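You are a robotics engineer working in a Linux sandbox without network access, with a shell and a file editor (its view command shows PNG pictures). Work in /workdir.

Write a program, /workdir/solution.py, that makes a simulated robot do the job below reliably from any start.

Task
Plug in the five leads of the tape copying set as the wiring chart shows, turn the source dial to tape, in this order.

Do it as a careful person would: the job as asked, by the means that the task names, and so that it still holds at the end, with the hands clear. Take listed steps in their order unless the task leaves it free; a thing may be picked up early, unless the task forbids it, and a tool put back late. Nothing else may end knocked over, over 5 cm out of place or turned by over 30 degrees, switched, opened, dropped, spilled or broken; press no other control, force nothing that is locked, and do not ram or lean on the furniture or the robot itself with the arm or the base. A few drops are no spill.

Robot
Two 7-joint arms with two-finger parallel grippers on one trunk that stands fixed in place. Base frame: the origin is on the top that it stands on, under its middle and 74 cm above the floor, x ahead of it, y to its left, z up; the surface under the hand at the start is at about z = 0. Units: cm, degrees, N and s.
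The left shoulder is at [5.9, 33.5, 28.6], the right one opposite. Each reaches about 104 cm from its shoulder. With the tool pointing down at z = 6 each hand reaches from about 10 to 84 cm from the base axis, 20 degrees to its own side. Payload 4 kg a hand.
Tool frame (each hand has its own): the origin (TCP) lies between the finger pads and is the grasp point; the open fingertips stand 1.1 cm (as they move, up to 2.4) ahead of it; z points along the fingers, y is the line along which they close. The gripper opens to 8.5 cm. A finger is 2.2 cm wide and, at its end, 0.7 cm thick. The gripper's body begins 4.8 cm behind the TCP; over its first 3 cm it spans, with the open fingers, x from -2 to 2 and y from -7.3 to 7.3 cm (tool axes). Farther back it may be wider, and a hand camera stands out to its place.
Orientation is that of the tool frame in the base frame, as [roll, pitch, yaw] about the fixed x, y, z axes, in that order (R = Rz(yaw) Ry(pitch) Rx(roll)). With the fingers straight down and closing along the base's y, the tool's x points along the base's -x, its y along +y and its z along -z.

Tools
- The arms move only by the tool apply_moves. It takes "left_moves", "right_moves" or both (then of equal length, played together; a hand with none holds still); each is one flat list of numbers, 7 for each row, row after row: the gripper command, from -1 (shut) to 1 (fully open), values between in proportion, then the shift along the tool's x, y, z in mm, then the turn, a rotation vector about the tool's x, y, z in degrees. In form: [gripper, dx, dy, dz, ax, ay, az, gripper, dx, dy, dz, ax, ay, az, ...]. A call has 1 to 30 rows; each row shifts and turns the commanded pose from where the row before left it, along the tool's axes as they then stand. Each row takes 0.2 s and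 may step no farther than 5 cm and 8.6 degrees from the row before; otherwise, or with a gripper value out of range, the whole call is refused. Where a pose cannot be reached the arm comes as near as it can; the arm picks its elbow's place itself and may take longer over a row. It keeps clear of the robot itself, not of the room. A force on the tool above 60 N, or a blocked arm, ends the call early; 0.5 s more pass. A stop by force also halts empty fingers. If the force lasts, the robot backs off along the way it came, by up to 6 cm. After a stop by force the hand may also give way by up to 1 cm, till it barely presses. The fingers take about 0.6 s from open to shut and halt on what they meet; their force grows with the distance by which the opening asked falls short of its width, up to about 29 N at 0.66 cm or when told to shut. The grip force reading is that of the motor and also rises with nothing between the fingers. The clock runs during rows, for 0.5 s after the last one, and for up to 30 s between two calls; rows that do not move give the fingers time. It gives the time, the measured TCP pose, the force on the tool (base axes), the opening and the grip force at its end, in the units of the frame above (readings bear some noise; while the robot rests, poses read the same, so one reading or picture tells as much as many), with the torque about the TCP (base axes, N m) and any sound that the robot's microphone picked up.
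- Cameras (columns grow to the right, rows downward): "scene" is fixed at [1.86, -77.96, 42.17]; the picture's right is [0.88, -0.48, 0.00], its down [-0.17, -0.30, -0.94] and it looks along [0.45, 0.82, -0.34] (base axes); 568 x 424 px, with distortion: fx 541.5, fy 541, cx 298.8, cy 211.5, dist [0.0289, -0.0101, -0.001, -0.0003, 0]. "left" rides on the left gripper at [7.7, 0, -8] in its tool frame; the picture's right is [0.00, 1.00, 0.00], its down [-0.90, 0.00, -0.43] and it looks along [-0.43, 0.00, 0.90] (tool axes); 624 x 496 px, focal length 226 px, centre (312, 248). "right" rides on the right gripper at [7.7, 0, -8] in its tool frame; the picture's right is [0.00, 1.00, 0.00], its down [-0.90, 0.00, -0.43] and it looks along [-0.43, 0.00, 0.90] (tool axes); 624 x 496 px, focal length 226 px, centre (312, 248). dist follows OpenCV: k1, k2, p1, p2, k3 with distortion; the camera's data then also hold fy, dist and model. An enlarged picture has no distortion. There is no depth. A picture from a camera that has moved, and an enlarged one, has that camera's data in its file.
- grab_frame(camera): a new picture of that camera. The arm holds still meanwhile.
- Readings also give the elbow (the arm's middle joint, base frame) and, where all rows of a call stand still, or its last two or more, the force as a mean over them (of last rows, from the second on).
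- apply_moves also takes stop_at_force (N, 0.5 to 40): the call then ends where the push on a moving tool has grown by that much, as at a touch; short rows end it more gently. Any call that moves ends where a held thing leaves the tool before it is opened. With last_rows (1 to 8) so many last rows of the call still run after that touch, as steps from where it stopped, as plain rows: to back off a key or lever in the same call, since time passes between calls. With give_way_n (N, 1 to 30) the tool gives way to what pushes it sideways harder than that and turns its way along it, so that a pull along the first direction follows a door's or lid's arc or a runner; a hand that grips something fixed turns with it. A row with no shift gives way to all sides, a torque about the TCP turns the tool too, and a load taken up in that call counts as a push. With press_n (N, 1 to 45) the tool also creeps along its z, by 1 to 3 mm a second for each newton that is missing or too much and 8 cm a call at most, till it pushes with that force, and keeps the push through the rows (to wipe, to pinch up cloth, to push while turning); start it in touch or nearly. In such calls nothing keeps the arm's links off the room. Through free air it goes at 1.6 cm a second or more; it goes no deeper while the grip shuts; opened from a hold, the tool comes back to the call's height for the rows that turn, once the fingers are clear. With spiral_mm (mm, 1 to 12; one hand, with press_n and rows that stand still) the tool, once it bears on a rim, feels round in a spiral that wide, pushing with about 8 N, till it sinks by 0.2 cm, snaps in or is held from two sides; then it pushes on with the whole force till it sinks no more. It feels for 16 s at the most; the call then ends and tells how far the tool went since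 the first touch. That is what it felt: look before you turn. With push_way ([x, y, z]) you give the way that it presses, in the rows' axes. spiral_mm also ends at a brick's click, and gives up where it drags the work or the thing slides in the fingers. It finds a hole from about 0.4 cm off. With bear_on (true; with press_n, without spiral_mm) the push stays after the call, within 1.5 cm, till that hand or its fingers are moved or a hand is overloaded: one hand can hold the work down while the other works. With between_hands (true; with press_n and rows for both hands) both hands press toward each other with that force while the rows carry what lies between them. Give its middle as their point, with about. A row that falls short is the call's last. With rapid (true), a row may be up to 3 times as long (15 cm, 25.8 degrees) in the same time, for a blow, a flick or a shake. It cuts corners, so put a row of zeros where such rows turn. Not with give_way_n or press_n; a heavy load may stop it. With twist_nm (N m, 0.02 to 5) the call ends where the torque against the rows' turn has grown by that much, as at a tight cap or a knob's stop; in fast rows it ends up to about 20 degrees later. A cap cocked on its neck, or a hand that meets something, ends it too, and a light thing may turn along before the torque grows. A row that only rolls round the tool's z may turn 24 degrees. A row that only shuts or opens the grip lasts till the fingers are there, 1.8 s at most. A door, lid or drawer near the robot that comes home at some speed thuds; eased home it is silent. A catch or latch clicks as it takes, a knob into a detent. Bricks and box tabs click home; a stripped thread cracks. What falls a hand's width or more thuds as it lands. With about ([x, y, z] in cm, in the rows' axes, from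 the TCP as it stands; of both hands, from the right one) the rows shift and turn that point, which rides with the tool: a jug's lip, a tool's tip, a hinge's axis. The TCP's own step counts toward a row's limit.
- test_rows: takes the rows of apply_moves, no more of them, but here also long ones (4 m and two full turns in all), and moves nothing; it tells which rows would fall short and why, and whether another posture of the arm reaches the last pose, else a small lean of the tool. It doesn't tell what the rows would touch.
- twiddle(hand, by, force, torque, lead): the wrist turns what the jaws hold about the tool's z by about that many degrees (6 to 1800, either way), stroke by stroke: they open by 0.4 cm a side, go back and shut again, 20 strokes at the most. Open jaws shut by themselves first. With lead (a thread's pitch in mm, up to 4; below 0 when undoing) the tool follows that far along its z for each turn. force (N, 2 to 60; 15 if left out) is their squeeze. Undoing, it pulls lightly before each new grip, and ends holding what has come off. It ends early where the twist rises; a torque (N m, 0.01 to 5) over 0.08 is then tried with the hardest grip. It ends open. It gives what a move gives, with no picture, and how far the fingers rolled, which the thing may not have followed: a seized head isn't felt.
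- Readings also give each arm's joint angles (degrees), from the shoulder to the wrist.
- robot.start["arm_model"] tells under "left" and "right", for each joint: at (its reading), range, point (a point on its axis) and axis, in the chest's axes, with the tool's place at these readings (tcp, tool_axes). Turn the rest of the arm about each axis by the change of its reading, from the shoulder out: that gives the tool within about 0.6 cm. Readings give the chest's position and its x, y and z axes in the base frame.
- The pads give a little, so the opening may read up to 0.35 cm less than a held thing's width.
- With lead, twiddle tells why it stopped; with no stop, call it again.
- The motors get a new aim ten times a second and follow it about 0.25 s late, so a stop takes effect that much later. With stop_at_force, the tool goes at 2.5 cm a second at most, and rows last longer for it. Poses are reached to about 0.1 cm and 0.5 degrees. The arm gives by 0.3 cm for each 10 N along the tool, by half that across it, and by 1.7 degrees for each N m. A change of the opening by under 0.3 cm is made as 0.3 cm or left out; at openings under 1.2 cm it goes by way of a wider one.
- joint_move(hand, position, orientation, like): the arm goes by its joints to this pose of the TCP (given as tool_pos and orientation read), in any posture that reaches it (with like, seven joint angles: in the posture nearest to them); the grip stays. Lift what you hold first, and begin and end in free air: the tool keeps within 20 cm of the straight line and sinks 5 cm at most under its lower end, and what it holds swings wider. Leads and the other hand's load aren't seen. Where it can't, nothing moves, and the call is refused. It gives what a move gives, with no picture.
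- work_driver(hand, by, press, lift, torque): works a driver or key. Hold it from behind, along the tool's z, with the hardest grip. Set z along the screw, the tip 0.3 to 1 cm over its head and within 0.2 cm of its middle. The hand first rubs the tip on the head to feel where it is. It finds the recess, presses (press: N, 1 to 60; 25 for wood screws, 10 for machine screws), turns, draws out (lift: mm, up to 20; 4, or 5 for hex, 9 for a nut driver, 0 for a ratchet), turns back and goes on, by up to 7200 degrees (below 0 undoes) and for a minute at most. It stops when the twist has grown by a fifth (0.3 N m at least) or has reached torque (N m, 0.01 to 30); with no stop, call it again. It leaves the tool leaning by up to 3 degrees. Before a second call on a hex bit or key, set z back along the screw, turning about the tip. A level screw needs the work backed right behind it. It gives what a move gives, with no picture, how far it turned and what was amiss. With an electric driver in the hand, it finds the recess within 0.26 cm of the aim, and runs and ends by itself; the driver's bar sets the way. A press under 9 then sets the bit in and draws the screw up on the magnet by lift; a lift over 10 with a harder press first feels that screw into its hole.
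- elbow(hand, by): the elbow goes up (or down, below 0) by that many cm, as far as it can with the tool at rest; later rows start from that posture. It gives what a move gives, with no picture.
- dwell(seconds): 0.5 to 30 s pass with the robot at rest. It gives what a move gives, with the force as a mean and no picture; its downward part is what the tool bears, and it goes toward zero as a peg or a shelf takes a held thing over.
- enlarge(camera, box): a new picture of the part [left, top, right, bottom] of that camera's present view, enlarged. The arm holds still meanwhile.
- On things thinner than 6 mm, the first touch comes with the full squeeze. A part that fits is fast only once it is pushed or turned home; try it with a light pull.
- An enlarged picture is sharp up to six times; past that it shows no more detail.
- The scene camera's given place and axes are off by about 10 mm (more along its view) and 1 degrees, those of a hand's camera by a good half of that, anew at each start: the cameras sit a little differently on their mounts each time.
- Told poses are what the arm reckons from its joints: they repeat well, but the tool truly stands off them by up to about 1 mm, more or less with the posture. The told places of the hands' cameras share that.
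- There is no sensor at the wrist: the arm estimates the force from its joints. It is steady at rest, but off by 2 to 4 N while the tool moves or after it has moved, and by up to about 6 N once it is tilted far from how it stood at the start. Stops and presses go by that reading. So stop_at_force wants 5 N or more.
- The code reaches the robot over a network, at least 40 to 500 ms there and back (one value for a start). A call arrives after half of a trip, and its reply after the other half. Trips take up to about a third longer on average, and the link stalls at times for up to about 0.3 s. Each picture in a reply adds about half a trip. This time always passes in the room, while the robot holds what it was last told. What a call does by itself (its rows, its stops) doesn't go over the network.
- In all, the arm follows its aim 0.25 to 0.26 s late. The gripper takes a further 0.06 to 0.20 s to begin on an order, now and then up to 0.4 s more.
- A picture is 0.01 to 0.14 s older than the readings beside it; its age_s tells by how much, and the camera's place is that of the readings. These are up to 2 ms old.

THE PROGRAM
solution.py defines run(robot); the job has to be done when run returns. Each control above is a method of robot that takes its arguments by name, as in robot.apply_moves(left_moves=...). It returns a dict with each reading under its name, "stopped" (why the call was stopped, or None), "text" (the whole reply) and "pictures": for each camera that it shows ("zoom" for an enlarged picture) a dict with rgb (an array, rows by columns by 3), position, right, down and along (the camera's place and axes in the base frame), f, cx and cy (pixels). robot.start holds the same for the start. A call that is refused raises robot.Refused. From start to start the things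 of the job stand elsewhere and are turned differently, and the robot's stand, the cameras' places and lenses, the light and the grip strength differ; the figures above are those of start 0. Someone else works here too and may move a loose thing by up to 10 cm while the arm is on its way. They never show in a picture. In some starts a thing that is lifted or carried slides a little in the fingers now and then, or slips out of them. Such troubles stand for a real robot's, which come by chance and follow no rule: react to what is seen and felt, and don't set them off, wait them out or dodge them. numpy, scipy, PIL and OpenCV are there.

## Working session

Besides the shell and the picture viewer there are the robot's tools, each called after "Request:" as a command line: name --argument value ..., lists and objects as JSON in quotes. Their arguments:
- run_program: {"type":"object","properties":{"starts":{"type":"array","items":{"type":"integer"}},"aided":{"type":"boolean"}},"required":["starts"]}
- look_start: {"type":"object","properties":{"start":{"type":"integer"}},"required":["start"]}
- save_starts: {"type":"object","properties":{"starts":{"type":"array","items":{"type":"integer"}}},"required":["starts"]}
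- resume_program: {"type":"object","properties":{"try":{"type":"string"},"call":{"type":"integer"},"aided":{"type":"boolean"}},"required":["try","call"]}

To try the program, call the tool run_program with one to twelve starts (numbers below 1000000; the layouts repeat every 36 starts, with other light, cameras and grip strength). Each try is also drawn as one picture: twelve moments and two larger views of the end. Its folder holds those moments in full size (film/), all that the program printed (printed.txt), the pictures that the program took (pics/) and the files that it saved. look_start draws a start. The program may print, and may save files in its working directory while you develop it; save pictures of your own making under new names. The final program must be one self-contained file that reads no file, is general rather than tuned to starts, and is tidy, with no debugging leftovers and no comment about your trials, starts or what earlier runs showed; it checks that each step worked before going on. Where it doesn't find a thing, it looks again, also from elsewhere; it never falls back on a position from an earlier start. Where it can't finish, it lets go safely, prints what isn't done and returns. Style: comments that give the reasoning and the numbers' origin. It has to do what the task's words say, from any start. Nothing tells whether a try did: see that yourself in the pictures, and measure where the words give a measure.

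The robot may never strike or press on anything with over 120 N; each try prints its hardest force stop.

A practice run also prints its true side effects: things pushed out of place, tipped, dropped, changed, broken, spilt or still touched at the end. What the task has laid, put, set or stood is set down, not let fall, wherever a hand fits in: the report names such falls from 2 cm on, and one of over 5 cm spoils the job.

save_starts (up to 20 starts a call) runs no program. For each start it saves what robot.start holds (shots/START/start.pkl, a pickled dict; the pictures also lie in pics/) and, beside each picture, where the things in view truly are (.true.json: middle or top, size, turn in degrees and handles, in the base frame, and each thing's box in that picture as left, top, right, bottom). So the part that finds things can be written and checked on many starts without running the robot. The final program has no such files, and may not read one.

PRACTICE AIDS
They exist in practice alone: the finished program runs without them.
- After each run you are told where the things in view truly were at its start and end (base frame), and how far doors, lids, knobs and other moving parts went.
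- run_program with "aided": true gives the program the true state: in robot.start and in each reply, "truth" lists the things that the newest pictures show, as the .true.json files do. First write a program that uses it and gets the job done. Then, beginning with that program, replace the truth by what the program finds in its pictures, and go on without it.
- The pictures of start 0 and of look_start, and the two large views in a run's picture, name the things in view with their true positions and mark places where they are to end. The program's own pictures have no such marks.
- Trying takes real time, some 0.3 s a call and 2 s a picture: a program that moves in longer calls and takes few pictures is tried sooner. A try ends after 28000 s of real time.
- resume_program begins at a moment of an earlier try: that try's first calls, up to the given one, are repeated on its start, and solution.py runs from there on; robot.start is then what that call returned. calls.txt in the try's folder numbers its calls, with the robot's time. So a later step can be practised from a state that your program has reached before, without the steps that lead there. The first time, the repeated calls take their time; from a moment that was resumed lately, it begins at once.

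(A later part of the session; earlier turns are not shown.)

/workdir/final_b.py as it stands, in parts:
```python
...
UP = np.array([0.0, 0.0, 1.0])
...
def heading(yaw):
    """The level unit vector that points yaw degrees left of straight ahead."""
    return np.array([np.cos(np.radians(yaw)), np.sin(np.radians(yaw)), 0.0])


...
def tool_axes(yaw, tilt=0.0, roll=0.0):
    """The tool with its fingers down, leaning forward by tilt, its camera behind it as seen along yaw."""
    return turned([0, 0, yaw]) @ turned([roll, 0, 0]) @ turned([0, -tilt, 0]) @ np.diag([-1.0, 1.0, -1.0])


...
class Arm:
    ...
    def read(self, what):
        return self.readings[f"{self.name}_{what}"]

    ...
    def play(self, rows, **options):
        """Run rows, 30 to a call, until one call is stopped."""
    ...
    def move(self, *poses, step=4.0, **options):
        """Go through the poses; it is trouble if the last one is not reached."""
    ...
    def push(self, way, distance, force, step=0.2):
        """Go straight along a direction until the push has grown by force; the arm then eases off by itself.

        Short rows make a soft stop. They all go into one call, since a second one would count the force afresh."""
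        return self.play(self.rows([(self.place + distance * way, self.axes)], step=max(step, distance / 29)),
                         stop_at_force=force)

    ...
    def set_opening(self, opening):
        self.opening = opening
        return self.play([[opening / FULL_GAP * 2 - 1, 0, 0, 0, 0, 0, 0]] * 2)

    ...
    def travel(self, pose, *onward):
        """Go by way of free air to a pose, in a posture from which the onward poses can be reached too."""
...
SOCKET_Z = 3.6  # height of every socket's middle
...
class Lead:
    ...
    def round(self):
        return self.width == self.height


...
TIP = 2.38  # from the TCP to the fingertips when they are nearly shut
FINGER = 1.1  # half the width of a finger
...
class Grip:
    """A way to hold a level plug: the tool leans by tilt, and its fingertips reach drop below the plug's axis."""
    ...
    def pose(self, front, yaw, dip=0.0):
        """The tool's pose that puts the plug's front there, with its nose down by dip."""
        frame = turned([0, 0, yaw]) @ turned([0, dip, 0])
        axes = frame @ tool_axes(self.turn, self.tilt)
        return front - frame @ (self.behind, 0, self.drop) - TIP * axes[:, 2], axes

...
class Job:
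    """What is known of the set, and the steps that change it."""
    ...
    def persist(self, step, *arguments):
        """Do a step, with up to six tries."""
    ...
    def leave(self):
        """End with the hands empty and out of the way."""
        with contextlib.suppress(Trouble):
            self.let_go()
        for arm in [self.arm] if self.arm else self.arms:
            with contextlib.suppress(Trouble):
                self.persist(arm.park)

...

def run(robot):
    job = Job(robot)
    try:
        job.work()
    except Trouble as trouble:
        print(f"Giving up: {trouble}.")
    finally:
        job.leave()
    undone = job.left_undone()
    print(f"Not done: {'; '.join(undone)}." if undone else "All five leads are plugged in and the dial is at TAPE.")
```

Request:
run_program --starts '[9,0,1,2,3,5,7,8,10,13,14,15]' --aided true

```text
start 9: the program ran to its end; ended at 1036 s after 303 calls; force stops 0; side effects: none; picture: runs/039_start9/film.png
truly, at the start (base frame, cm): red lead middle [26.0, 27.7, 0.3]; red plug middle [37.8, 31.1, 0.6], turned -89.0 degrees; red plug middle [37.9, 24.7, 0.6], turned -89.0 degrees; yellow lead middle [26.8, 17.5, 0.3]; yellow plug middle [38.8, 18.2, 0.6], turned -102.0 degrees; yellow plug middle [37.5, 12.0, 0.6], turned -102.0 degrees; green lead middle [27.7, 3.9, 0.3]; green plug middle [39.8, 6.1, 0.6], turned -94.0 degrees; green plug middle [39.3, -0.3, 0.6], turned -94.0 degrees; white lead middle [27.9, -13.2, 0.3]; white plug middle [39.6, -9.5, 0.6], turned -87.0 degrees; white plug middle [39.9, -15.9, 0.6], turned -87.0 degrees; blue lead middle [20.5, -15.8, 0.4]; blue plug middle [32.5, -14.0, 0.5], turned -97.0 degrees; blue plug middle [31.6, -20.4, 0.5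], turned -97.0 degrees; source dial middle [51.0, -7.0, 8.1], turned to 0.0 degrees (shut 0.0, open 120.0)
truly, at the end (base frame, cm): red lead middle [26.0, 27.7, 0.3]; red plug middle [37.8, 31.1, 0.6], turned -89.0 degrees; red plug middle [37.9, 24.7, 0.6], turned -89.0 degrees; yellow lead middle [26.8, 17.5, 0.3]; yellow plug middle [38.8, 18.2, 0.6], turned -102.0 degrees; yellow plug middle [37.5, 12.0, 0.6], turned -102.0 degrees; green lead middle [27.7, 3.9, 0.3]; green plug middle [39.8, 6.1, 0.6], turned -94.0 degrees; green plug middle [39.3, -0.3, 0.6], turned -94.0 degrees; white lead middle [27.9, -13.2, 0.3]; white plug middle [39.6, -9.5, 0.6], turned -87.0 degrees; white plug middle [39.9, -15.9, 0.6], turned -87.0 degrees; blue lead middle [20.5, -15.8, 0.4]; blue plug middle [32.5, -14.0, 0.5], turned -97.0 degrees; blue plug middle [31.6, -20.4, 0.5], turned -97.0 degrees; source dial middle [51.0, -7.0, 8.1], turned to 0.0 degrees (shut 0.0, open 120.0)
truly, parts that move: source dial turns from 0 (shut) to 120 (open) degrees: 0 at the start, 0 to 0 on the way, 0 at the end
{(22, 0.7): 150, (10, 0.0): 120, (4, 0.0): 108}
EVENT ((4, 0.0), -5.9, 287.4, 'stopped in row 11 (left hand): the arm was blocked; the commanded pose is now the measured', [45.07, 17.35, 5.49], [45.8, 10.8, 5.5])

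start 0: the program ran to its end; ended at 1037 s after 312 calls; force stops 0; side effects: none; picture: runs/039_start0/film.png
truly, at the start (base frame, cm): red lead middle [22.2, 26.8, 0.3]; red plug middle [34.3, 28.5, 0.6], turned -97.0 degrees; red plug middle [33.6, 22.2, 0.6], turned -97.0 degrees; yellow lead middle [22.0, 9.1, 0.3]; yellow plug middle [32.3, 15.4, 0.6], turned -74.0 degrees; yellow plug middle [34.1, 9.2, 0.6], turned -74.0 degrees; green lead middle [23.7, 0.2, 0.3]; green plug middle [35.6, 3.3, 0.6], turned -90.0 degrees; green plug middle [35.6, -3.1, 0.6], turned -90.0 degrees; white lead middle [27.1, -20.0, 0.2]; white plug middle [37.9, -17.0, 0.6], turned -75.0 degrees; white plug middle [39.5, -23.2, 0.6], turned -75.0 degrees; blue lead middle [21.0, -26.3, 0.3]; blue plug middle [32.8, -23.9, 0.5], turned -94.0 degrees; blue plug middle [32.3, -30.3, 0.5], turned -94.0 degrees; source dial middle [50.8, -6.9, 8.1], turned to 0.0 degrees (shut 0.0, open 120.0)
truly, at the end (base frame, cm): red lead middle [22.2, 26.8, 0.3]; red plug middle [34.3, 28.5, 0.6], turned -97.0 degrees; red plug middle [33.6, 22.2, 0.6], turned -97.0 degrees; yellow lead middle [22.0, 9.1, 0.3]; yellow plug middle [32.3, 15.4, 0.6], turned -74.0 degrees; yellow plug middle [34.1, 9.2, 0.6], turned -74.0 degrees; green lead middle [23.7, 0.2, 0.3]; green plug middle [35.6, 3.3, 0.6], turned -90.0 degrees; green plug middle [35.6, -3.1, 0.6], turned -90.0 degrees; white lead middle [27.1, -20.0, 0.2]; white plug middle [37.9, -17.0, 0.6], turned -75.0 degrees; white plug middle [39.5, -23.2, 0.6], turned -75.0 degrees; blue lead middle [21.0, -26.3, 0.3]; blue plug middle [32.8, -23.9, 0.5], turned -94.0 degrees; blue plug middle [32.3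, -30.3, 0.5], turned -94.0 degrees; source dial middle [51.0, -8.1, 8.1], turned to 0.0 degrees (shut 0.0, open 120.0)
truly, parts that move: source dial turns from 0 (shut) to 120 (open) degrees: 0 at the start, 0 to 0 on the way, 0 at the end
{(10, 0.0): 150, (4, 0.0): 111, (22, 0.7): 120}
EVENT ((4, 0.0), 5.9, 653.0, 'stopped in row 11 (left hand): the arm was blocked (hand on something outside); the comman', [43.98, 26.94, 5.29], [45.9, 22.6, 5.5])

start 1: the program ran to its end; ended at 1022 s after 310 calls; force stops 0; side effects: none; picture: runs/039_start1/film.png
truly, at the start (base frame, cm): red lead middle [29.2, 21.1, 0.3]; red plug middle [40.9, 25.0, 0.6], turned -87.0 degrees; red plug middle [41.2, 18.6, 0.6], turned -87.0 degrees; yellow lead middle [22.8, 7.1, 0.3]; yellow plug middle [32.9, 13.7, 0.6], turned -72.0 degrees; yellow plug middle [34.8, 7.6, 0.6], turned -72.0 degrees; green lead middle [25.3, -9.3, 0.3]; green plug middle [37.1, -5.9, 0.6], turned -89.0 degrees; green plug middle [37.2, -12.3, 0.6], turned -89.0 degrees; white lead middle [27.4, -28.4, 0.3]; white plug middle [37.8, -22.5, 0.6], turned -77.0 degrees; white plug middle [39.9, -28.4, 0.6], turned -75.0 degrees; blue lead middle [26.5, -30.9, 0.5]; blue plug middle [39.3, -33.0, 0.5], turned -109.0 degrees; blue plug middle [35.0, -38.1, 0.5], turned -109.0 degrees; source dial middle [51.3, -11.2, 8.1], turned to 0.0 degrees (shut 0.0, open 120.0)
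truly, at the end (base frame, cm): red lead middle [29.2, 21.1, 0.3]; red plug middle [40.9, 25.0, 0.6], turned -87.0 degrees; red plug middle [41.2, 18.6, 0.6], turned -87.0 degrees; yellow lead middle [22.8, 7.1, 0.3]; yellow plug middle [32.9, 13.7, 0.6], turned -72.0 degrees; yellow plug middle [34.8, 7.6, 0.6], turned -72.0 degrees; green lead middle [25.3, -9.3, 0.3]; green plug middle [37.1, -5.9, 0.6], turned -89.0 degrees; green plug middle [37.2, -12.3, 0.6], turned -89.0 degrees; white lead middle [27.4, -28.4, 0.3]; white plug middle [37.8, -22.5, 0.6], turned -77.0 degrees; white plug middle [39.9, -28.4, 0.6], turned -75.0 degrees; blue lead middle [26.5, -30.9, 0.5]; blue plug middle [39.3, -33.0, 0.5], turned -109.0 degrees; blue plug middle [35.0, -38.1, 0.5], turned -109.0 degrees; source dial middle [51.3, -11.2, 8.1], turned to 0.0 degrees (shut 0.0, open 120.0)
truly, parts that move: source dial turns from 0 (shut) to 120 (open) degrees: 0 at the start, 0 to 0 on the way, 0 at the end
{(10, 0.0): 150, (4, 0.0): 108, (22, 0.7): 120}
EVENT ((4, 0.0), -5.9, 643.4, 'stopped in row 14 (left hand): the arm was blocked; the commanded pose is now the measured', [44.29, 14.17, 5.75], [45.9, 6.2, 5.5])

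start 2: the program ran to its end; ended at 1012 s after 301 calls; force stops 0; side effects: none; picture: runs/039_start2/film.png
truly, at the start (base frame, cm): red lead middle [29.2, 31.4, 0.3]; red plug middle [41.2, 34.0, 0.6], turned -93.0 degrees; red plug middle [41.0, 27.6, 0.6], turned -93.0 degrees; yellow lead middle [22.8, 10.5, 0.4]; yellow plug middle [33.2, 15.7, 0.6], turned 124.0 degrees; yellow plug middle [32.9, 6.6, 0.6], turned 60.0 degrees; green lead middle [26.5, -2.7, 0.3]; green plug middle [37.8, 0.2, 0.6], turned -91.0 degrees; green plug middle [38.8, -7.0, 0.6], turned -102.0 degrees; white lead middle [31.0, -19.0, 0.3]; white plug middle [42.8, -19.1, 0.6], turned -99.0 degrees; white plug middle [41.8, -25.5, 0.6], turned -99.0 degrees; blue lead middle [19.2, -32.2, 0.3]; blue plug middle [26.8, -22.9, 0.5], turned -54.0 degrees; blue plug middle [30.6, -28.1, 0.5], turned -54.0 degrees; source dial middle [51.6, -6.4, 8.1], turned to 0.0 degrees (shut 0.0, open 120.0)
truly, at the end (base frame, cm): red lead middle [29.2, 31.4, 0.3]; red plug middle [41.2, 34.0, 0.6], turned -93.0 degrees; red plug middle [41.0, 27.6, 0.6], turned -93.0 degrees; yellow lead middle [22.8, 10.5, 0.4]; yellow plug middle [33.2, 15.7, 0.6], turned 124.0 degrees; yellow plug middle [32.9, 6.6, 0.6], turned 60.0 degrees; green lead middle [26.5, -2.7, 0.3]; green plug middle [37.8, 0.2, 0.6], turned -91.0 degrees; green plug middle [38.8, -7.0, 0.6], turned -102.0 degrees; white lead middle [31.0, -19.0, 0.3]; white plug middle [42.8, -19.1, 0.6], turned -99.0 degrees; white plug middle [41.8, -25.5, 0.6], turned -99.0 degrees; blue lead middle [19.2, -32.2, 0.3]; blue plug middle [26.8, -22.9, 0.5], turned -54.0 degrees; blue plug middle [30.6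, -28.1, 0.5], turned -54.0 degrees; source dial middle [51.6, -6.4, 8.1], turned to 0.0 degrees (shut 0.0, open 120.0)
truly, parts that move: source dial turns from 0 (shut) to 120 (open) degrees: 0 at the start, 0 to 0 on the way, 0 at the end
{(4, 0.0): 150, (22, 0.7): 120, (10, 0.0): 120}

start 3: the program ran to its end; ended at 1026 s after 284 calls; force stops 0; side effects: none; picture: runs/039_start3/film.png
truly, at the start (base frame, cm): red lead middle [20.8, 22.1, 0.4]; red plug middle [32.7, 25.2, 0.6], turned -90.0 degrees; red plug middle [32.6, 18.9, 0.6], turned -91.0 degrees; yellow lead middle [27.3, 18.6, 0.3]; yellow plug middle [39.1, 21.3, 0.6], turned -92.0 degrees; yellow plug middle [38.8, 14.9, 0.6], turned -92.0 degrees; green lead middle [24.7, 4.0, 0.3]; green plug middle [35.8, 9.5, 0.6], turned -78.0 degrees; green plug middle [37.0, 3.3, 0.6], turned -78.0 degrees; white lead middle [22.5, -10.8, 0.3]; white plug middle [32.9, -4.2, 0.6], turned -73.0 degrees; white plug middle [34.8, -10.3, 0.6], turned -73.0 degrees; blue lead middle [20.1, -24.3, 0.3]; blue plug middle [29.2, -16.4, 0.5], turned -65.0 degrees; blue plug middle [32.0, -22.2, 0.5], turned -65.0 degrees; source dial middle [51.2, -1.6, 8.1], turned to 0.0 degrees (shut 0.0, open 120.0)
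truly, at the end (base frame, cm): red lead middle [20.8, 22.1, 0.4]; red plug middle [32.7, 25.2, 0.6], turned -90.0 degrees; red plug middle [32.6, 18.9, 0.6], turned -91.0 degrees; yellow lead middle [27.3, 18.6, 0.3]; yellow plug middle [39.1, 21.3, 0.6], turned -92.0 degrees; yellow plug middle [38.8, 14.9, 0.6], turned -92.0 degrees; green lead middle [24.7, 4.0, 0.3]; green plug middle [35.8, 9.5, 0.6], turned -78.0 degrees; green plug middle [37.0, 3.3, 0.6], turned -78.0 degrees; white lead middle [22.5, -10.8, 0.3]; white plug middle [32.9, -4.2, 0.6], turned -73.0 degrees; white plug middle [34.8, -10.3, 0.6], turned -73.0 degrees; blue lead middle [20.1, -24.3, 0.3]; blue plug middle [29.2, -16.4, 0.5], turned -65.0 degrees; blue plug middle [32.0, -22.2, 0.5], turned -65.0 degrees; source dial middle [51.0, -3.7, 8.1], turned to 0.0 degrees (shut 0.0, open 120.0)
truly, parts that move: source dial turns from 0 (shut) to 120 (open) degrees: 0 at the start, 0 to 0 on the way, 0 at the end
{(4, 0.0): 120, (22, 0.7): 120, (10, 0.0): 120}

start 5: the program ran to its end; ended at 1063 s after 335 calls; force stops 1, the hardest at 641 N; side effects: none; picture: runs/039_start5/film.png
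truly, at the start (base frame, cm): red lead middle [19.4, 13.7, 0.3]; red plug middle [30.8, 18.5, 0.6], turned -82.0 degrees; red plug middle [31.6, 12.1, 0.6], turned -82.0 degrees; yellow lead middle [24.9, 1.2, 0.3]; yellow plug middle [35.8, 6.4, 0.6], turned -80.0 degrees; yellow plug middle [36.9, 0.2, 0.6], turned -80.0 degrees; green lead middle [26.2, -17.7, 0.3]; green plug middle [36.7, -11.2, 0.6], turned -72.0 degrees; green plug middle [38.5, -17.3, 0.6], turned -77.0 degrees; white lead middle [23.7, -21.6, 0.4]; white plug middle [36.6, -23.9, 0.6], turned -107.0 degrees; white plug middle [31.7, -30.4, 0.6], turned -120.0 degrees; blue lead middle [23.0, -34.0, 0.3]; blue plug middle [35.0, -35.3, 0.5], turned -112.0 degrees; blue plug middle [32.6, -41.3, 0.5], turned -112.0 degrees; source dial middle [52.8, -18.1, 8.1], turned to 0.0 degrees (shut 0.0, open 120.0)
truly, at the end (base frame, cm): red lead middle [19.4, 13.7, 0.3]; red plug middle [30.8, 18.5, 0.6], turned -82.0 degrees; red plug middle [31.6, 12.1, 0.6], turned -82.0 degrees; yellow lead middle [24.9, 1.2, 0.3]; yellow plug middle [35.8, 6.4, 0.6], turned -80.0 degrees; yellow plug middle [36.9, 0.2, 0.6], turned -80.0 degrees; green lead middle [26.2, -17.7, 0.3]; green plug middle [36.7, -11.2, 0.6], turned -72.0 degrees; green plug middle [38.5, -17.3, 0.6], turned -77.0 degrees; white lead middle [23.7, -21.6, 0.4]; white plug middle [36.6, -23.9, 0.6], turned -107.0 degrees; white plug middle [31.7, -30.4, 0.6], turned -120.0 degrees; blue lead middle [23.0, -34.0, 0.3]; blue plug middle [35.0, -35.3, 0.5], turned -112.0 degrees; blue plug middle [32.6, -41.3, 0.5], turned -112.0 degrees; source dial middle [52.5, -18.3, 8.1], turned to 0.0 degrees (shut 0.0, open 120.0)
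truly, parts that move: source dial turns from 0 (shut) to 120 (open) degrees: 0 at the start, 0 to 0 on the way, 0 at the end
{(10, 0.0): 150, (4, 0.0): 123, (22, 0.7): 120}
EVENT ((4, 0.0), -5.9, 191.7, 'stopped in row 13 (left hand): the arm was blocked; the commanded pose is now the measured', [43.87, 9.43, 5.87], [45.9, -0.2, 5.4])
EVENT ((4, 0.0), -5.9, 610.7, 'stopped in row 13 (left hand): the force on the tool passed its limit at 641 N (the readin', [46.55, -2.68, 9.5], [45.8, -2.3, 5.4])

start 7: the program ran to its end; ended at 1015 s after 308 calls; force stops 1, the hardest at 210 N; side effects: none; picture: runs/039_start7/film.png
truly, at the start (base frame, cm): red lead middle [28.2, 40.8, 0.3]; red plug middle [40.4, 42.4, 0.6], turned -97.0 degrees; red plug middle [39.6, 36.1, 0.6], turned -97.0 degrees; yellow lead middle [29.0, 15.8, 0.4]; yellow plug middle [38.5, 23.7, 0.6], turned -64.0 degrees; yellow plug middle [40.6, 17.8, 0.6], turned -68.0 degrees; green lead middle [23.0, 7.4, 0.4]; green plug middle [35.0, 7.3, 0.6], turned -108.0 degrees; green plug middle [33.9, 1.2, 0.6], turned -103.0 degrees; white lead middle [26.3, -12.7, 0.3]; white plug middle [37.1, -6.8, 0.6], turned -77.0 degrees; white plug middle [38.6, -13.1, 0.6], turned -77.0 degrees; blue lead middle [26.1, -23.4, 0.3]; blue plug middle [37.5, -19.5, 0.5], turned -87.0 degrees; blue plug middle [37.9, -25.9, 0.5], turned -87.0 degrees; source dial middle [52.6, -2.9, 8.1], turned to 0.0 degrees (shut 0.0, open 120.0)
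truly, at the end (base frame, cm): red lead middle [28.2, 40.8, 0.3]; red plug middle [40.4, 42.4, 0.6], turned -97.0 degrees; red plug middle [39.6, 36.1, 0.6], turned -97.0 degrees; yellow lead middle [29.0, 15.8, 0.4]; yellow plug middle [38.5, 23.7, 0.6], turned -64.0 degrees; yellow plug middle [40.6, 17.8, 0.6], turned -68.0 degrees; green lead middle [23.0, 7.4, 0.4]; green plug middle [35.0, 7.3, 0.6], turned -108.0 degrees; green plug middle [33.9, 1.2, 0.6], turned -103.0 degrees; white lead middle [26.3, -12.7, 0.3]; white plug middle [37.1, -6.8, 0.6], turned -77.0 degrees; white plug middle [38.6, -13.1, 0.6], turned -77.0 degrees; blue lead middle [26.1, -23.4, 0.3]; blue plug middle [37.5, -19.5, 0.5], turned -87.0 degrees; blue plug middle [37.9, -25.9, 0.5], turned -87.0 degrees; source dial middle [52.6, -2.9, 8.1], turned to 0.0 degrees (shut 0.0, open 120.0)
truly, parts that move: source dial turns from 0 (shut) to 120 (open) degrees: 0 at the start, 0 to 0 on the way, 0 at the end
{(10, 0.0): 150, (4, 0.0): 120, (22, 0.7): 120}
EVENT ((4, 0.0), -5.9, 229.1, 'stopped in row 21 (left hand): the force on the tool passed its limit at 210 N (the readin', [46.07, 22.68, 10.37], [45.8, 15.4, 5.5])

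start 8: the program ran to its end; ended at 1056 s after 334 calls; force stops 1, the hardest at 266 N; side effects: none; picture: runs/039_start8/film.png
truly, at the start (base frame, cm): red lead middle [23.3, 33.8, 0.3]; red plug middle [35.5, 32.2, 0.6], turned -112.0 degrees; red plug middle [33.0, 26.3, 0.6], turned -112.0 degrees; yellow lead middle [26.9, 21.7, 0.3]; yellow plug middle [38.2, 17.4, 0.6], turned -126.0 degrees; yellow plug middle [34.4, 12.2, 0.6], turned -126.0 degrees; green lead middle [25.8, -1.1, 0.4]; green plug middle [35.6, 6.5, 0.6], turned -62.0 degrees; green plug middle [37.9, 0.7, 0.6], turned -70.0 degrees; white lead middle [23.9, -2.1, 0.5]; white plug middle [36.2, -6.5, 0.6], turned -119.0 degrees; white plug middle [30.7, -11.6, 0.6], turned -129.0 degrees; blue lead middle [28.4, -23.1, 0.3]; blue plug middle [40.4, -24.7, 0.5], turned -113.0 degrees; blue plug middle [37.8, -30.6, 0.5], turned -113.0 degrees; source dial middle [52.9, -7.0, 8.1], turned to 0.0 degrees (shut 0.0, open 120.0)
truly, at the end (base frame, cm): red lead middle [23.3, 33.8, 0.3]; red plug middle [35.5, 32.2, 0.6], turned -112.0 degrees; red plug middle [33.0, 26.3, 0.6], turned -112.0 degrees; yellow lead middle [26.9, 21.7, 0.3]; yellow plug middle [38.2, 17.4, 0.6], turned -126.0 degrees; yellow plug middle [34.4, 12.2, 0.6], turned -126.0 degrees; green lead middle [25.8, -1.1, 0.4]; green plug middle [35.6, 6.5, 0.6], turned -62.0 degrees; green plug middle [37.9, 0.7, 0.6], turned -70.0 degrees; white lead middle [23.9, -2.1, 0.5]; white plug middle [36.2, -6.5, 0.6], turned -119.0 degrees; white plug middle [30.7, -11.6, 0.6], turned -129.0 degrees; blue lead middle [28.4, -23.1, 0.3]; blue plug middle [40.4, -24.7, 0.5], turned -113.0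 degrees; blue plug middle [37.8, -30.6, 0.5], turned -113.0 degrees; source dial middle [52.9, -7.0, 8.1], turned to 0.0 degrees (shut 0.0, open 120.0)
truly, parts that move: source dial turns from 0 (shut) to 120 (open) degrees: 0 at the start, 0 to 0 on the way, 0 at the end
{(4, 0.0): 138, (22, 0.7): 150, (10, 0.0): 120}
EVENT ((4, 0.0), 5.9, 335.9, 'stopped in row 12 (left hand): the force on the tool passed its limit at 266 N (the readin', [44.54, 28.31, 6.89], [45.8, 23.3, 5.4])

start 10: the program ran to its end; ended at 1058 s after 331 calls; force stops 0; side effects: none; picture: runs/039_start10/film.png
truly, at the start (base frame, cm): red lead middle [26.1, 29.7, 0.3]; red plug middle [38.4, 30.4, 0.6], turned -102.0 degrees; red plug middle [37.0, 24.1, 0.6], turned -102.0 degrees; yellow lead middle [21.8, 11.3, 0.3]; yellow plug middle [32.2, 17.5, 0.6], turned -74.0 degrees; yellow plug middle [33.9, 11.4, 0.6], turned -74.0 degrees; green lead middle [28.4, 1.3, 0.3]; green plug middle [40.7, 1.9, 0.6], turned -102.0 degrees; green plug middle [39.3, -4.4, 0.6], turned -102.0 degrees; white lead middle [27.3, -16.4, 0.3]; white plug middle [37.2, -9.2, 0.6], turned -69.0 degrees; white plug middle [39.5, -15.1, 0.6], turned -69.0 degrees; blue lead middle [24.1, -33.0, 0.3]; blue plug middle [34.3, -26.6, 0.5], turned -74.0 degrees; blue plug middle [36.2, -32.8, 0.5], turned -74.0 degrees; source dial middle [52.2, -6.5, 8.1], turned to 0.0 degrees (shut 0.0, open 120.0)
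truly, at the end (base frame, cm): red lead middle [26.1, 29.7, 0.3]; red plug middle [38.4, 30.4, 0.6], turned -102.0 degrees; red plug middle [37.0, 24.1, 0.6], turned -102.0 degrees; yellow lead middle [21.8, 11.3, 0.3]; yellow plug middle [32.2, 17.5, 0.6], turned -74.0 degrees; yellow plug middle [33.9, 11.4, 0.6], turned -74.0 degrees; green lead middle [28.4, 1.3, 0.3]; green plug middle [40.7, 1.9, 0.6], turned -102.0 degrees; green plug middle [39.3, -4.4, 0.6], turned -102.0 degrees; white lead middle [27.3, -16.4, 0.3]; white plug middle [37.2, -9.2, 0.6], turned -69.0 degrees; white plug middle [39.5, -15.1, 0.6], turned -69.0 degrees; blue lead middle [24.1, -33.0, 0.3]; blue plug middle [34.3, -26.6, 0.5], turned -74.0 degrees; blue plug middle [36.2, -32.8, 0.5], turned -74.0 degrees; source dial middle [52.2, -6.5, 8.1], turned to 0.0 degrees (shut 0.0, open 120.0)
truly, parts that move: source dial turns from 0 (shut) to 120 (open) degrees: 0 at the start, 0 to 0 on the way, 0 at the end
{(4, 0.0): 129, (22, 0.7): 150, (10, 0.0): 120}
EVENT ((4, 0.0), -5.9, 541.0, 'stopped in row 16 (left hand): the arm was blocked; the commanded pose is now the measured', [45.4, 17.2, 5.4], [45.8, 10.6, 5.5])

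start 13: the program ran to its end; ended at 1030 s after 306 calls; force stops 0; side effects: none; picture: runs/039_start13/film.png
truly, at the start (base frame, cm): red lead middle [10.4, 9.1, 0.3]; red plug middle [22.1, 12.9, 0.6], turned -85.0 degrees; red plug middle [22.4, 6.5, 0.6], turned -87.0 degrees; yellow lead middle [22.3, 14.0, 0.3]; yellow plug middle [34.1, 11.8, 0.6], turned -116.0 degrees; yellow plug middle [31.3, 6.0, 0.6], turned -116.0 degrees; green lead middle [24.2, -10.3, 0.3]; green plug middle [36.4, -11.2, 0.6], turned -109.0 degrees; green plug middle [34.3, -17.2, 0.6], turned -109.0 degrees; white lead middle [20.8, -23.0, 0.3]; white plug middle [33.1, -21.9, 0.6], turned -100.0 degrees; white plug middle [32.0, -28.2, 0.6], turned -100.0 degrees; blue lead middle [22.5, -31.4, 0.3]; blue plug middle [34.5, -32.5, 0.5], turned -111.0 degrees; blue plug middle [32.2, -38.5, 0.5], turned -111.0 degrees; source dial middle [47.9, -17.0, 8.1], turned to 0.0 degrees (shut 0.0, open 120.0)
truly, at the end (base frame, cm): red lead middle [10.4, 9.1, 0.3]; red plug middle [22.1, 12.9, 0.6], turned -85.0 degrees; red plug middle [22.4, 6.5, 0.6], turned -87.0 degrees; yellow lead middle [22.3, 14.0, 0.3]; yellow plug middle [34.1, 11.8, 0.6], turned -116.0 degrees; yellow plug middle [31.3, 6.0, 0.6], turned -116.0 degrees; green lead middle [24.2, -10.3, 0.3]; green plug middle [36.4, -11.2, 0.6], turned -109.0 degrees; green plug middle [34.3, -17.2, 0.6], turned -109.0 degrees; white lead middle [20.8, -23.0, 0.3]; white plug middle [33.1, -21.9, 0.6], turned -100.0 degrees; white plug middle [32.0, -28.2, 0.6], turned -100.0 degrees; blue lead middle [22.5, -31.4, 0.3]; blue plug middle [34.5, -32.5, 0.5], turned -111.0 degrees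; blue plug middle [32.2, -38.5, 0.5], turned -111.0 degrees; source dial middle [47.9, -17.0, 8.1], turned to 0.0 degrees (shut 0.0, open 120.0)
truly, parts that move: source dial turns from 0 (shut) to 120 (open) degrees: 0 at the start, 0 to 0 on the way, 0 at the end
{(4, 0.0): 123, (22, 0.7): 120, (10, 0.0): 120}
EVENT ((4, 0.0), 5.9, 560.9, 'stopped in row 12 (left hand): the arm was blocked; the commanded pose is now the measured', [39.31, 21.88, 6.17], [40.9, 12.5, 5.5])

start 14: the program ran to its end; ended at 1039 s after 325 calls; force stops 0; side effects: none; picture: runs/039_start14/film.png
truly, at the start (base frame, cm): red lead middle [21.9, 31.3, 0.3]; red plug middle [33.8, 28.3, 0.6], turned -119.0 degrees; red plug middle [30.7, 22.7, 0.6], turned -119.0 degrees; yellow lead middle [26.7, 13.3, 0.3]; yellow plug middle [38.9, 14.1, 0.6], turned -101.0 degrees; yellow plug middle [37.2, 7.8, 0.7], turned -98.0 degrees; green lead middle [29.7, 5.4, 0.3]; green plug middle [41.6, 2.8, 0.6], turned -116.0 degrees; green plug middle [38.8, -3.0, 0.6], turned -119.0 degrees; white lead middle [25.1, -9.7, 0.3]; white plug middle [36.9, -13.2, 0.6], turned -121.0 degrees; white plug middle [33.6, -18.7, 0.6], turned -121.0 degrees; blue lead middle [30.2, -30.9, 0.3]; blue plug middle [41.4, -26.5, 0.5], turned -84.0 degrees; blue plug middle [42.1, -32.8, 0.5], turned -84.0 degrees; source dial middle [52.9, -7.0, 8.1], turned to 0.0 degrees (shut 0.0, open 120.0)
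truly, at the end (base frame, cm): red lead middle [21.9, 31.3, 0.3]; red plug middle [33.8, 28.3, 0.6], turned -119.0 degrees; red plug middle [30.7, 22.7, 0.6], turned -119.0 degrees; yellow lead middle [26.7, 13.3, 0.3]; yellow plug middle [38.9, 14.1, 0.6], turned -101.0 degrees; yellow plug middle [37.1, 7.8, 0.7], turned -98.0 degrees; green lead middle [29.7, 5.4, 0.3]; green plug middle [41.6, 2.8, 0.6], turned -116.0 degrees; green plug middle [38.8, -3.0, 0.6], turned -119.0 degrees; white lead middle [25.1, -9.7, 0.3]; white plug middle [36.9, -13.2, 0.6], turned -121.0 degrees; white plug middle [33.6, -18.7, 0.6], turned -121.0 degrees; blue lead middle [30.2, -30.9, 0.3]; blue plug middle [41.4, -26.5, 0.5], turned -84.0 degrees; blue plug middle [42.1, -32.8, 0.5], turned -84.0 degrees; source dial middle [52.9, -7.0, 8.1], turned to 0.0 degrees (shut 0.0, open 120.0)
truly, parts that move: source dial turns from 0 (shut) to 120 (open) degrees: 0 at the start, 0 to 0 on the way, 0 at the end
{(4, 0.0): 135, (22, 0.7): 150, (10, 0.0): 120}
EVENT ((4, 0.0), -5.9, 953.1, 'stopped in row 5 (left hand): the arm was blocked; the commanded pose is now the measured ', [44.27, 18.27, 5.75], [45.8, 11.0, 5.5])

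start 15: the program ran to its end; ended at 1080 s after 305 calls; force stops 0; side effects: none; picture: runs/039_start15/film.png
truly, at the start (base frame, cm): red lead middle [21.2, 19.8, 0.3]; red plug middle [30.1, 28.9, 0.6], turned -61.0 degrees; red plug middle [32.5, 22.8, 0.6], turned -55.0 degrees; yellow lead middle [17.2, 10.5, 0.4]; yellow plug middle [26.9, 18.0, 0.6], turned -64.0 degrees; yellow plug middle [28.9, 12.2, 0.6], turned -66.0 degrees; green lead middle [20.1, -5.3, 0.3]; green plug middle [28.2, 4.0, 0.6], turned -56.0 degrees; green plug middle [31.7, -1.4, 0.6], turned -56.0 degrees; white lead middle [22.1, -18.9, 0.3]; white plug middle [31.7, -11.3, 0.6], turned -69.0 degrees; white plug middle [34.4, -17.2, 0.6], turned -67.0 degrees; blue lead middle [15.0, -21.7, 0.4]; blue plug middle [27.3, -23.3, 0.6], turned -111.0 degrees; blue plug middle [24.2, -28.7, 0.5], turned -108.0 degrees; source dial middle [46.8, -7.5, 8.1], turned to 0.0 degrees (shut 0.0, open 120.0)
truly, at the end (base frame, cm): red lead middle [21.2, 19.8, 0.3]; red plug middle [30.1, 28.9, 0.6], turned -61.0 degrees; red plug middle [32.5, 22.8, 0.6], turned -55.0 degrees; yellow lead middle [17.2, 10.5, 0.4]; yellow plug middle [26.9, 18.0, 0.6], turned -64.0 degrees; yellow plug middle [28.9, 12.2, 0.6], turned -66.0 degrees; green lead middle [20.1, -5.3, 0.3]; green plug middle [28.2, 4.0, 0.6], turned -56.0 degrees; green plug middle [31.7, -1.4, 0.6], turned -56.0 degrees; white lead middle [22.1, -18.9, 0.3]; white plug middle [31.7, -11.3, 0.6], turned -69.0 degrees; white plug middle [34.4, -17.2, 0.6], turned -67.0 degrees; blue lead middle [15.0, -21.7, 0.4]; blue plug middle [27.3, -23.3, 0.6], turned -111.0 degrees; source dial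 middle [46.8, -7.5, 8.1], turned to 0.0 degrees (shut 0.0, open 120.0); small speaker middle [47.2, -33.7, 6.8], turned -85.0 degrees
truly, parts that move: source dial turns from 0 (shut) to 120 (open) degrees: 0 at the start, 0 to 0 on the way, 0 at the end
{(22, 0.7): 150, (10, 0.0): 120, (4, 0.0): 111}
EVENT ((4, 0.0), -5.9, 309.5, 'stopped in row 5 (left hand): the arm was blocked (hand on something outside); the command', [38.72, 13.5, 5.22], [40.9, 11.6, 5.5])
```

```bash
cd /workdir; cat > stress_tail.py <<'EOF'

# device, tilt, height of the tips, yaw mismatch
CONFIGS = [(4, 5.3, 2), (10, 3.1, 10), (10, 4.8, 10), (18, 4.8, 10)]
BUDGET = 1100

def run(robot):
    job = Job(robot)
    rng = np.random.default_rng(int(abs(robot.start["left_tool_pos"][0] * 1000 + robot.start["right_tool_pos"][1] * 37000)))
    battery, player, converter, drive, speaker = job.devices.values()
    counts, events = collections.Counter(), []
    try:
        for arm in job.arms:
            job.persist(arm.park)
        job.persist(job.find_converter)
        job.persist(job.find_beside, player, converter, 1)
        job.persist(job.find_beside, battery, player, 1)
        job.persist(job.settle, player, "REC R")
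        arm = job.arm
        k = int(rng.integers(8))
        while arm.readings["time"] < BUDGET:
            k += 1
            tilt, height, mismatch = config = CONFIGS[k % len(CONFIGS)]
            left = 5.9 * (1 if k // 4 % 2 else -1) * 0.33
            ahead = heading(player.yaw)
            touch, axes = Grip(tilt, SOCKET_Z - height, FINGER).pose(player.front + left * heading(player.yaw + 90), player.yaw)
            place = touch - 1.0 * ahead
            arm.travel((place + 4 * UP, axes), (place, axes), (place + 3 * ahead, axes))
            if arm.opening:
                arm.set_opening(0.0)
            arm.move((place, axes), step=1.0, stop_at_force=10)
            arm.push(ahead, 3.0, 12, step=0.12)
            contact = arm.place.copy()
            hit = False
            for _ in range(10):
                poses = []
                off = rng.uniform(-mismatch, mismatch)
                for _ in range(3):
                    tool = tool_axes(player.yaw + off + rng.uniform(-1, 1), tilt + rng.uniform(-0.5, 0.5), rng.uniform(-0.3, 0.3))
                    tip = contact + TIP * axes[:, 2] + rng.uniform(-0.3, 0.3) * heading(player.yaw + 90) + rng.uniform(-0.1, 0.1) * UP
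                    base = tip - TIP * tool[:, 2] - 0.012 * abs(off) * ahead
                    poses += [(base - 0.25 * ahead, tool), (base + 1.2 * ahead, tool)]
                poses.append((base - 0.25 * ahead, tool))
                rows = arm.rows(poses, step=0.4)
                reply = arm.play(rows[:30])
                counts[config] += 3
                if reply["stopped"]:
                    events.append((config, round(off), reply["time"], reply["stopped"][30:80], (arm.place - contact).round(1).tolist()))
                    hit = True
                    break
            arm.play(arm.rows([(arm.place - 1.5 * ahead, axes), (arm.place - 1.5 * ahead + 4 * UP, axes)]))
            if hit or k % 5 == 0:
                if hit:
                    job.persist(job.find, player, player.front)
                job.persist(job.measure, player, "REC R")
    except Trouble as trouble:
        print("trouble", trouble)
    finally:
        job.leave()
    print(dict(counts))
    for event in events:
        print("EVENT", event)
EOF
python3 - <<'EOF'
s=open('final_b.py').read()
s=s[:s.index('def run(robot):')]
open('solution.py','w').write(s+open('stress_tail.py').read())
EOF
```

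```text
(no output)
```

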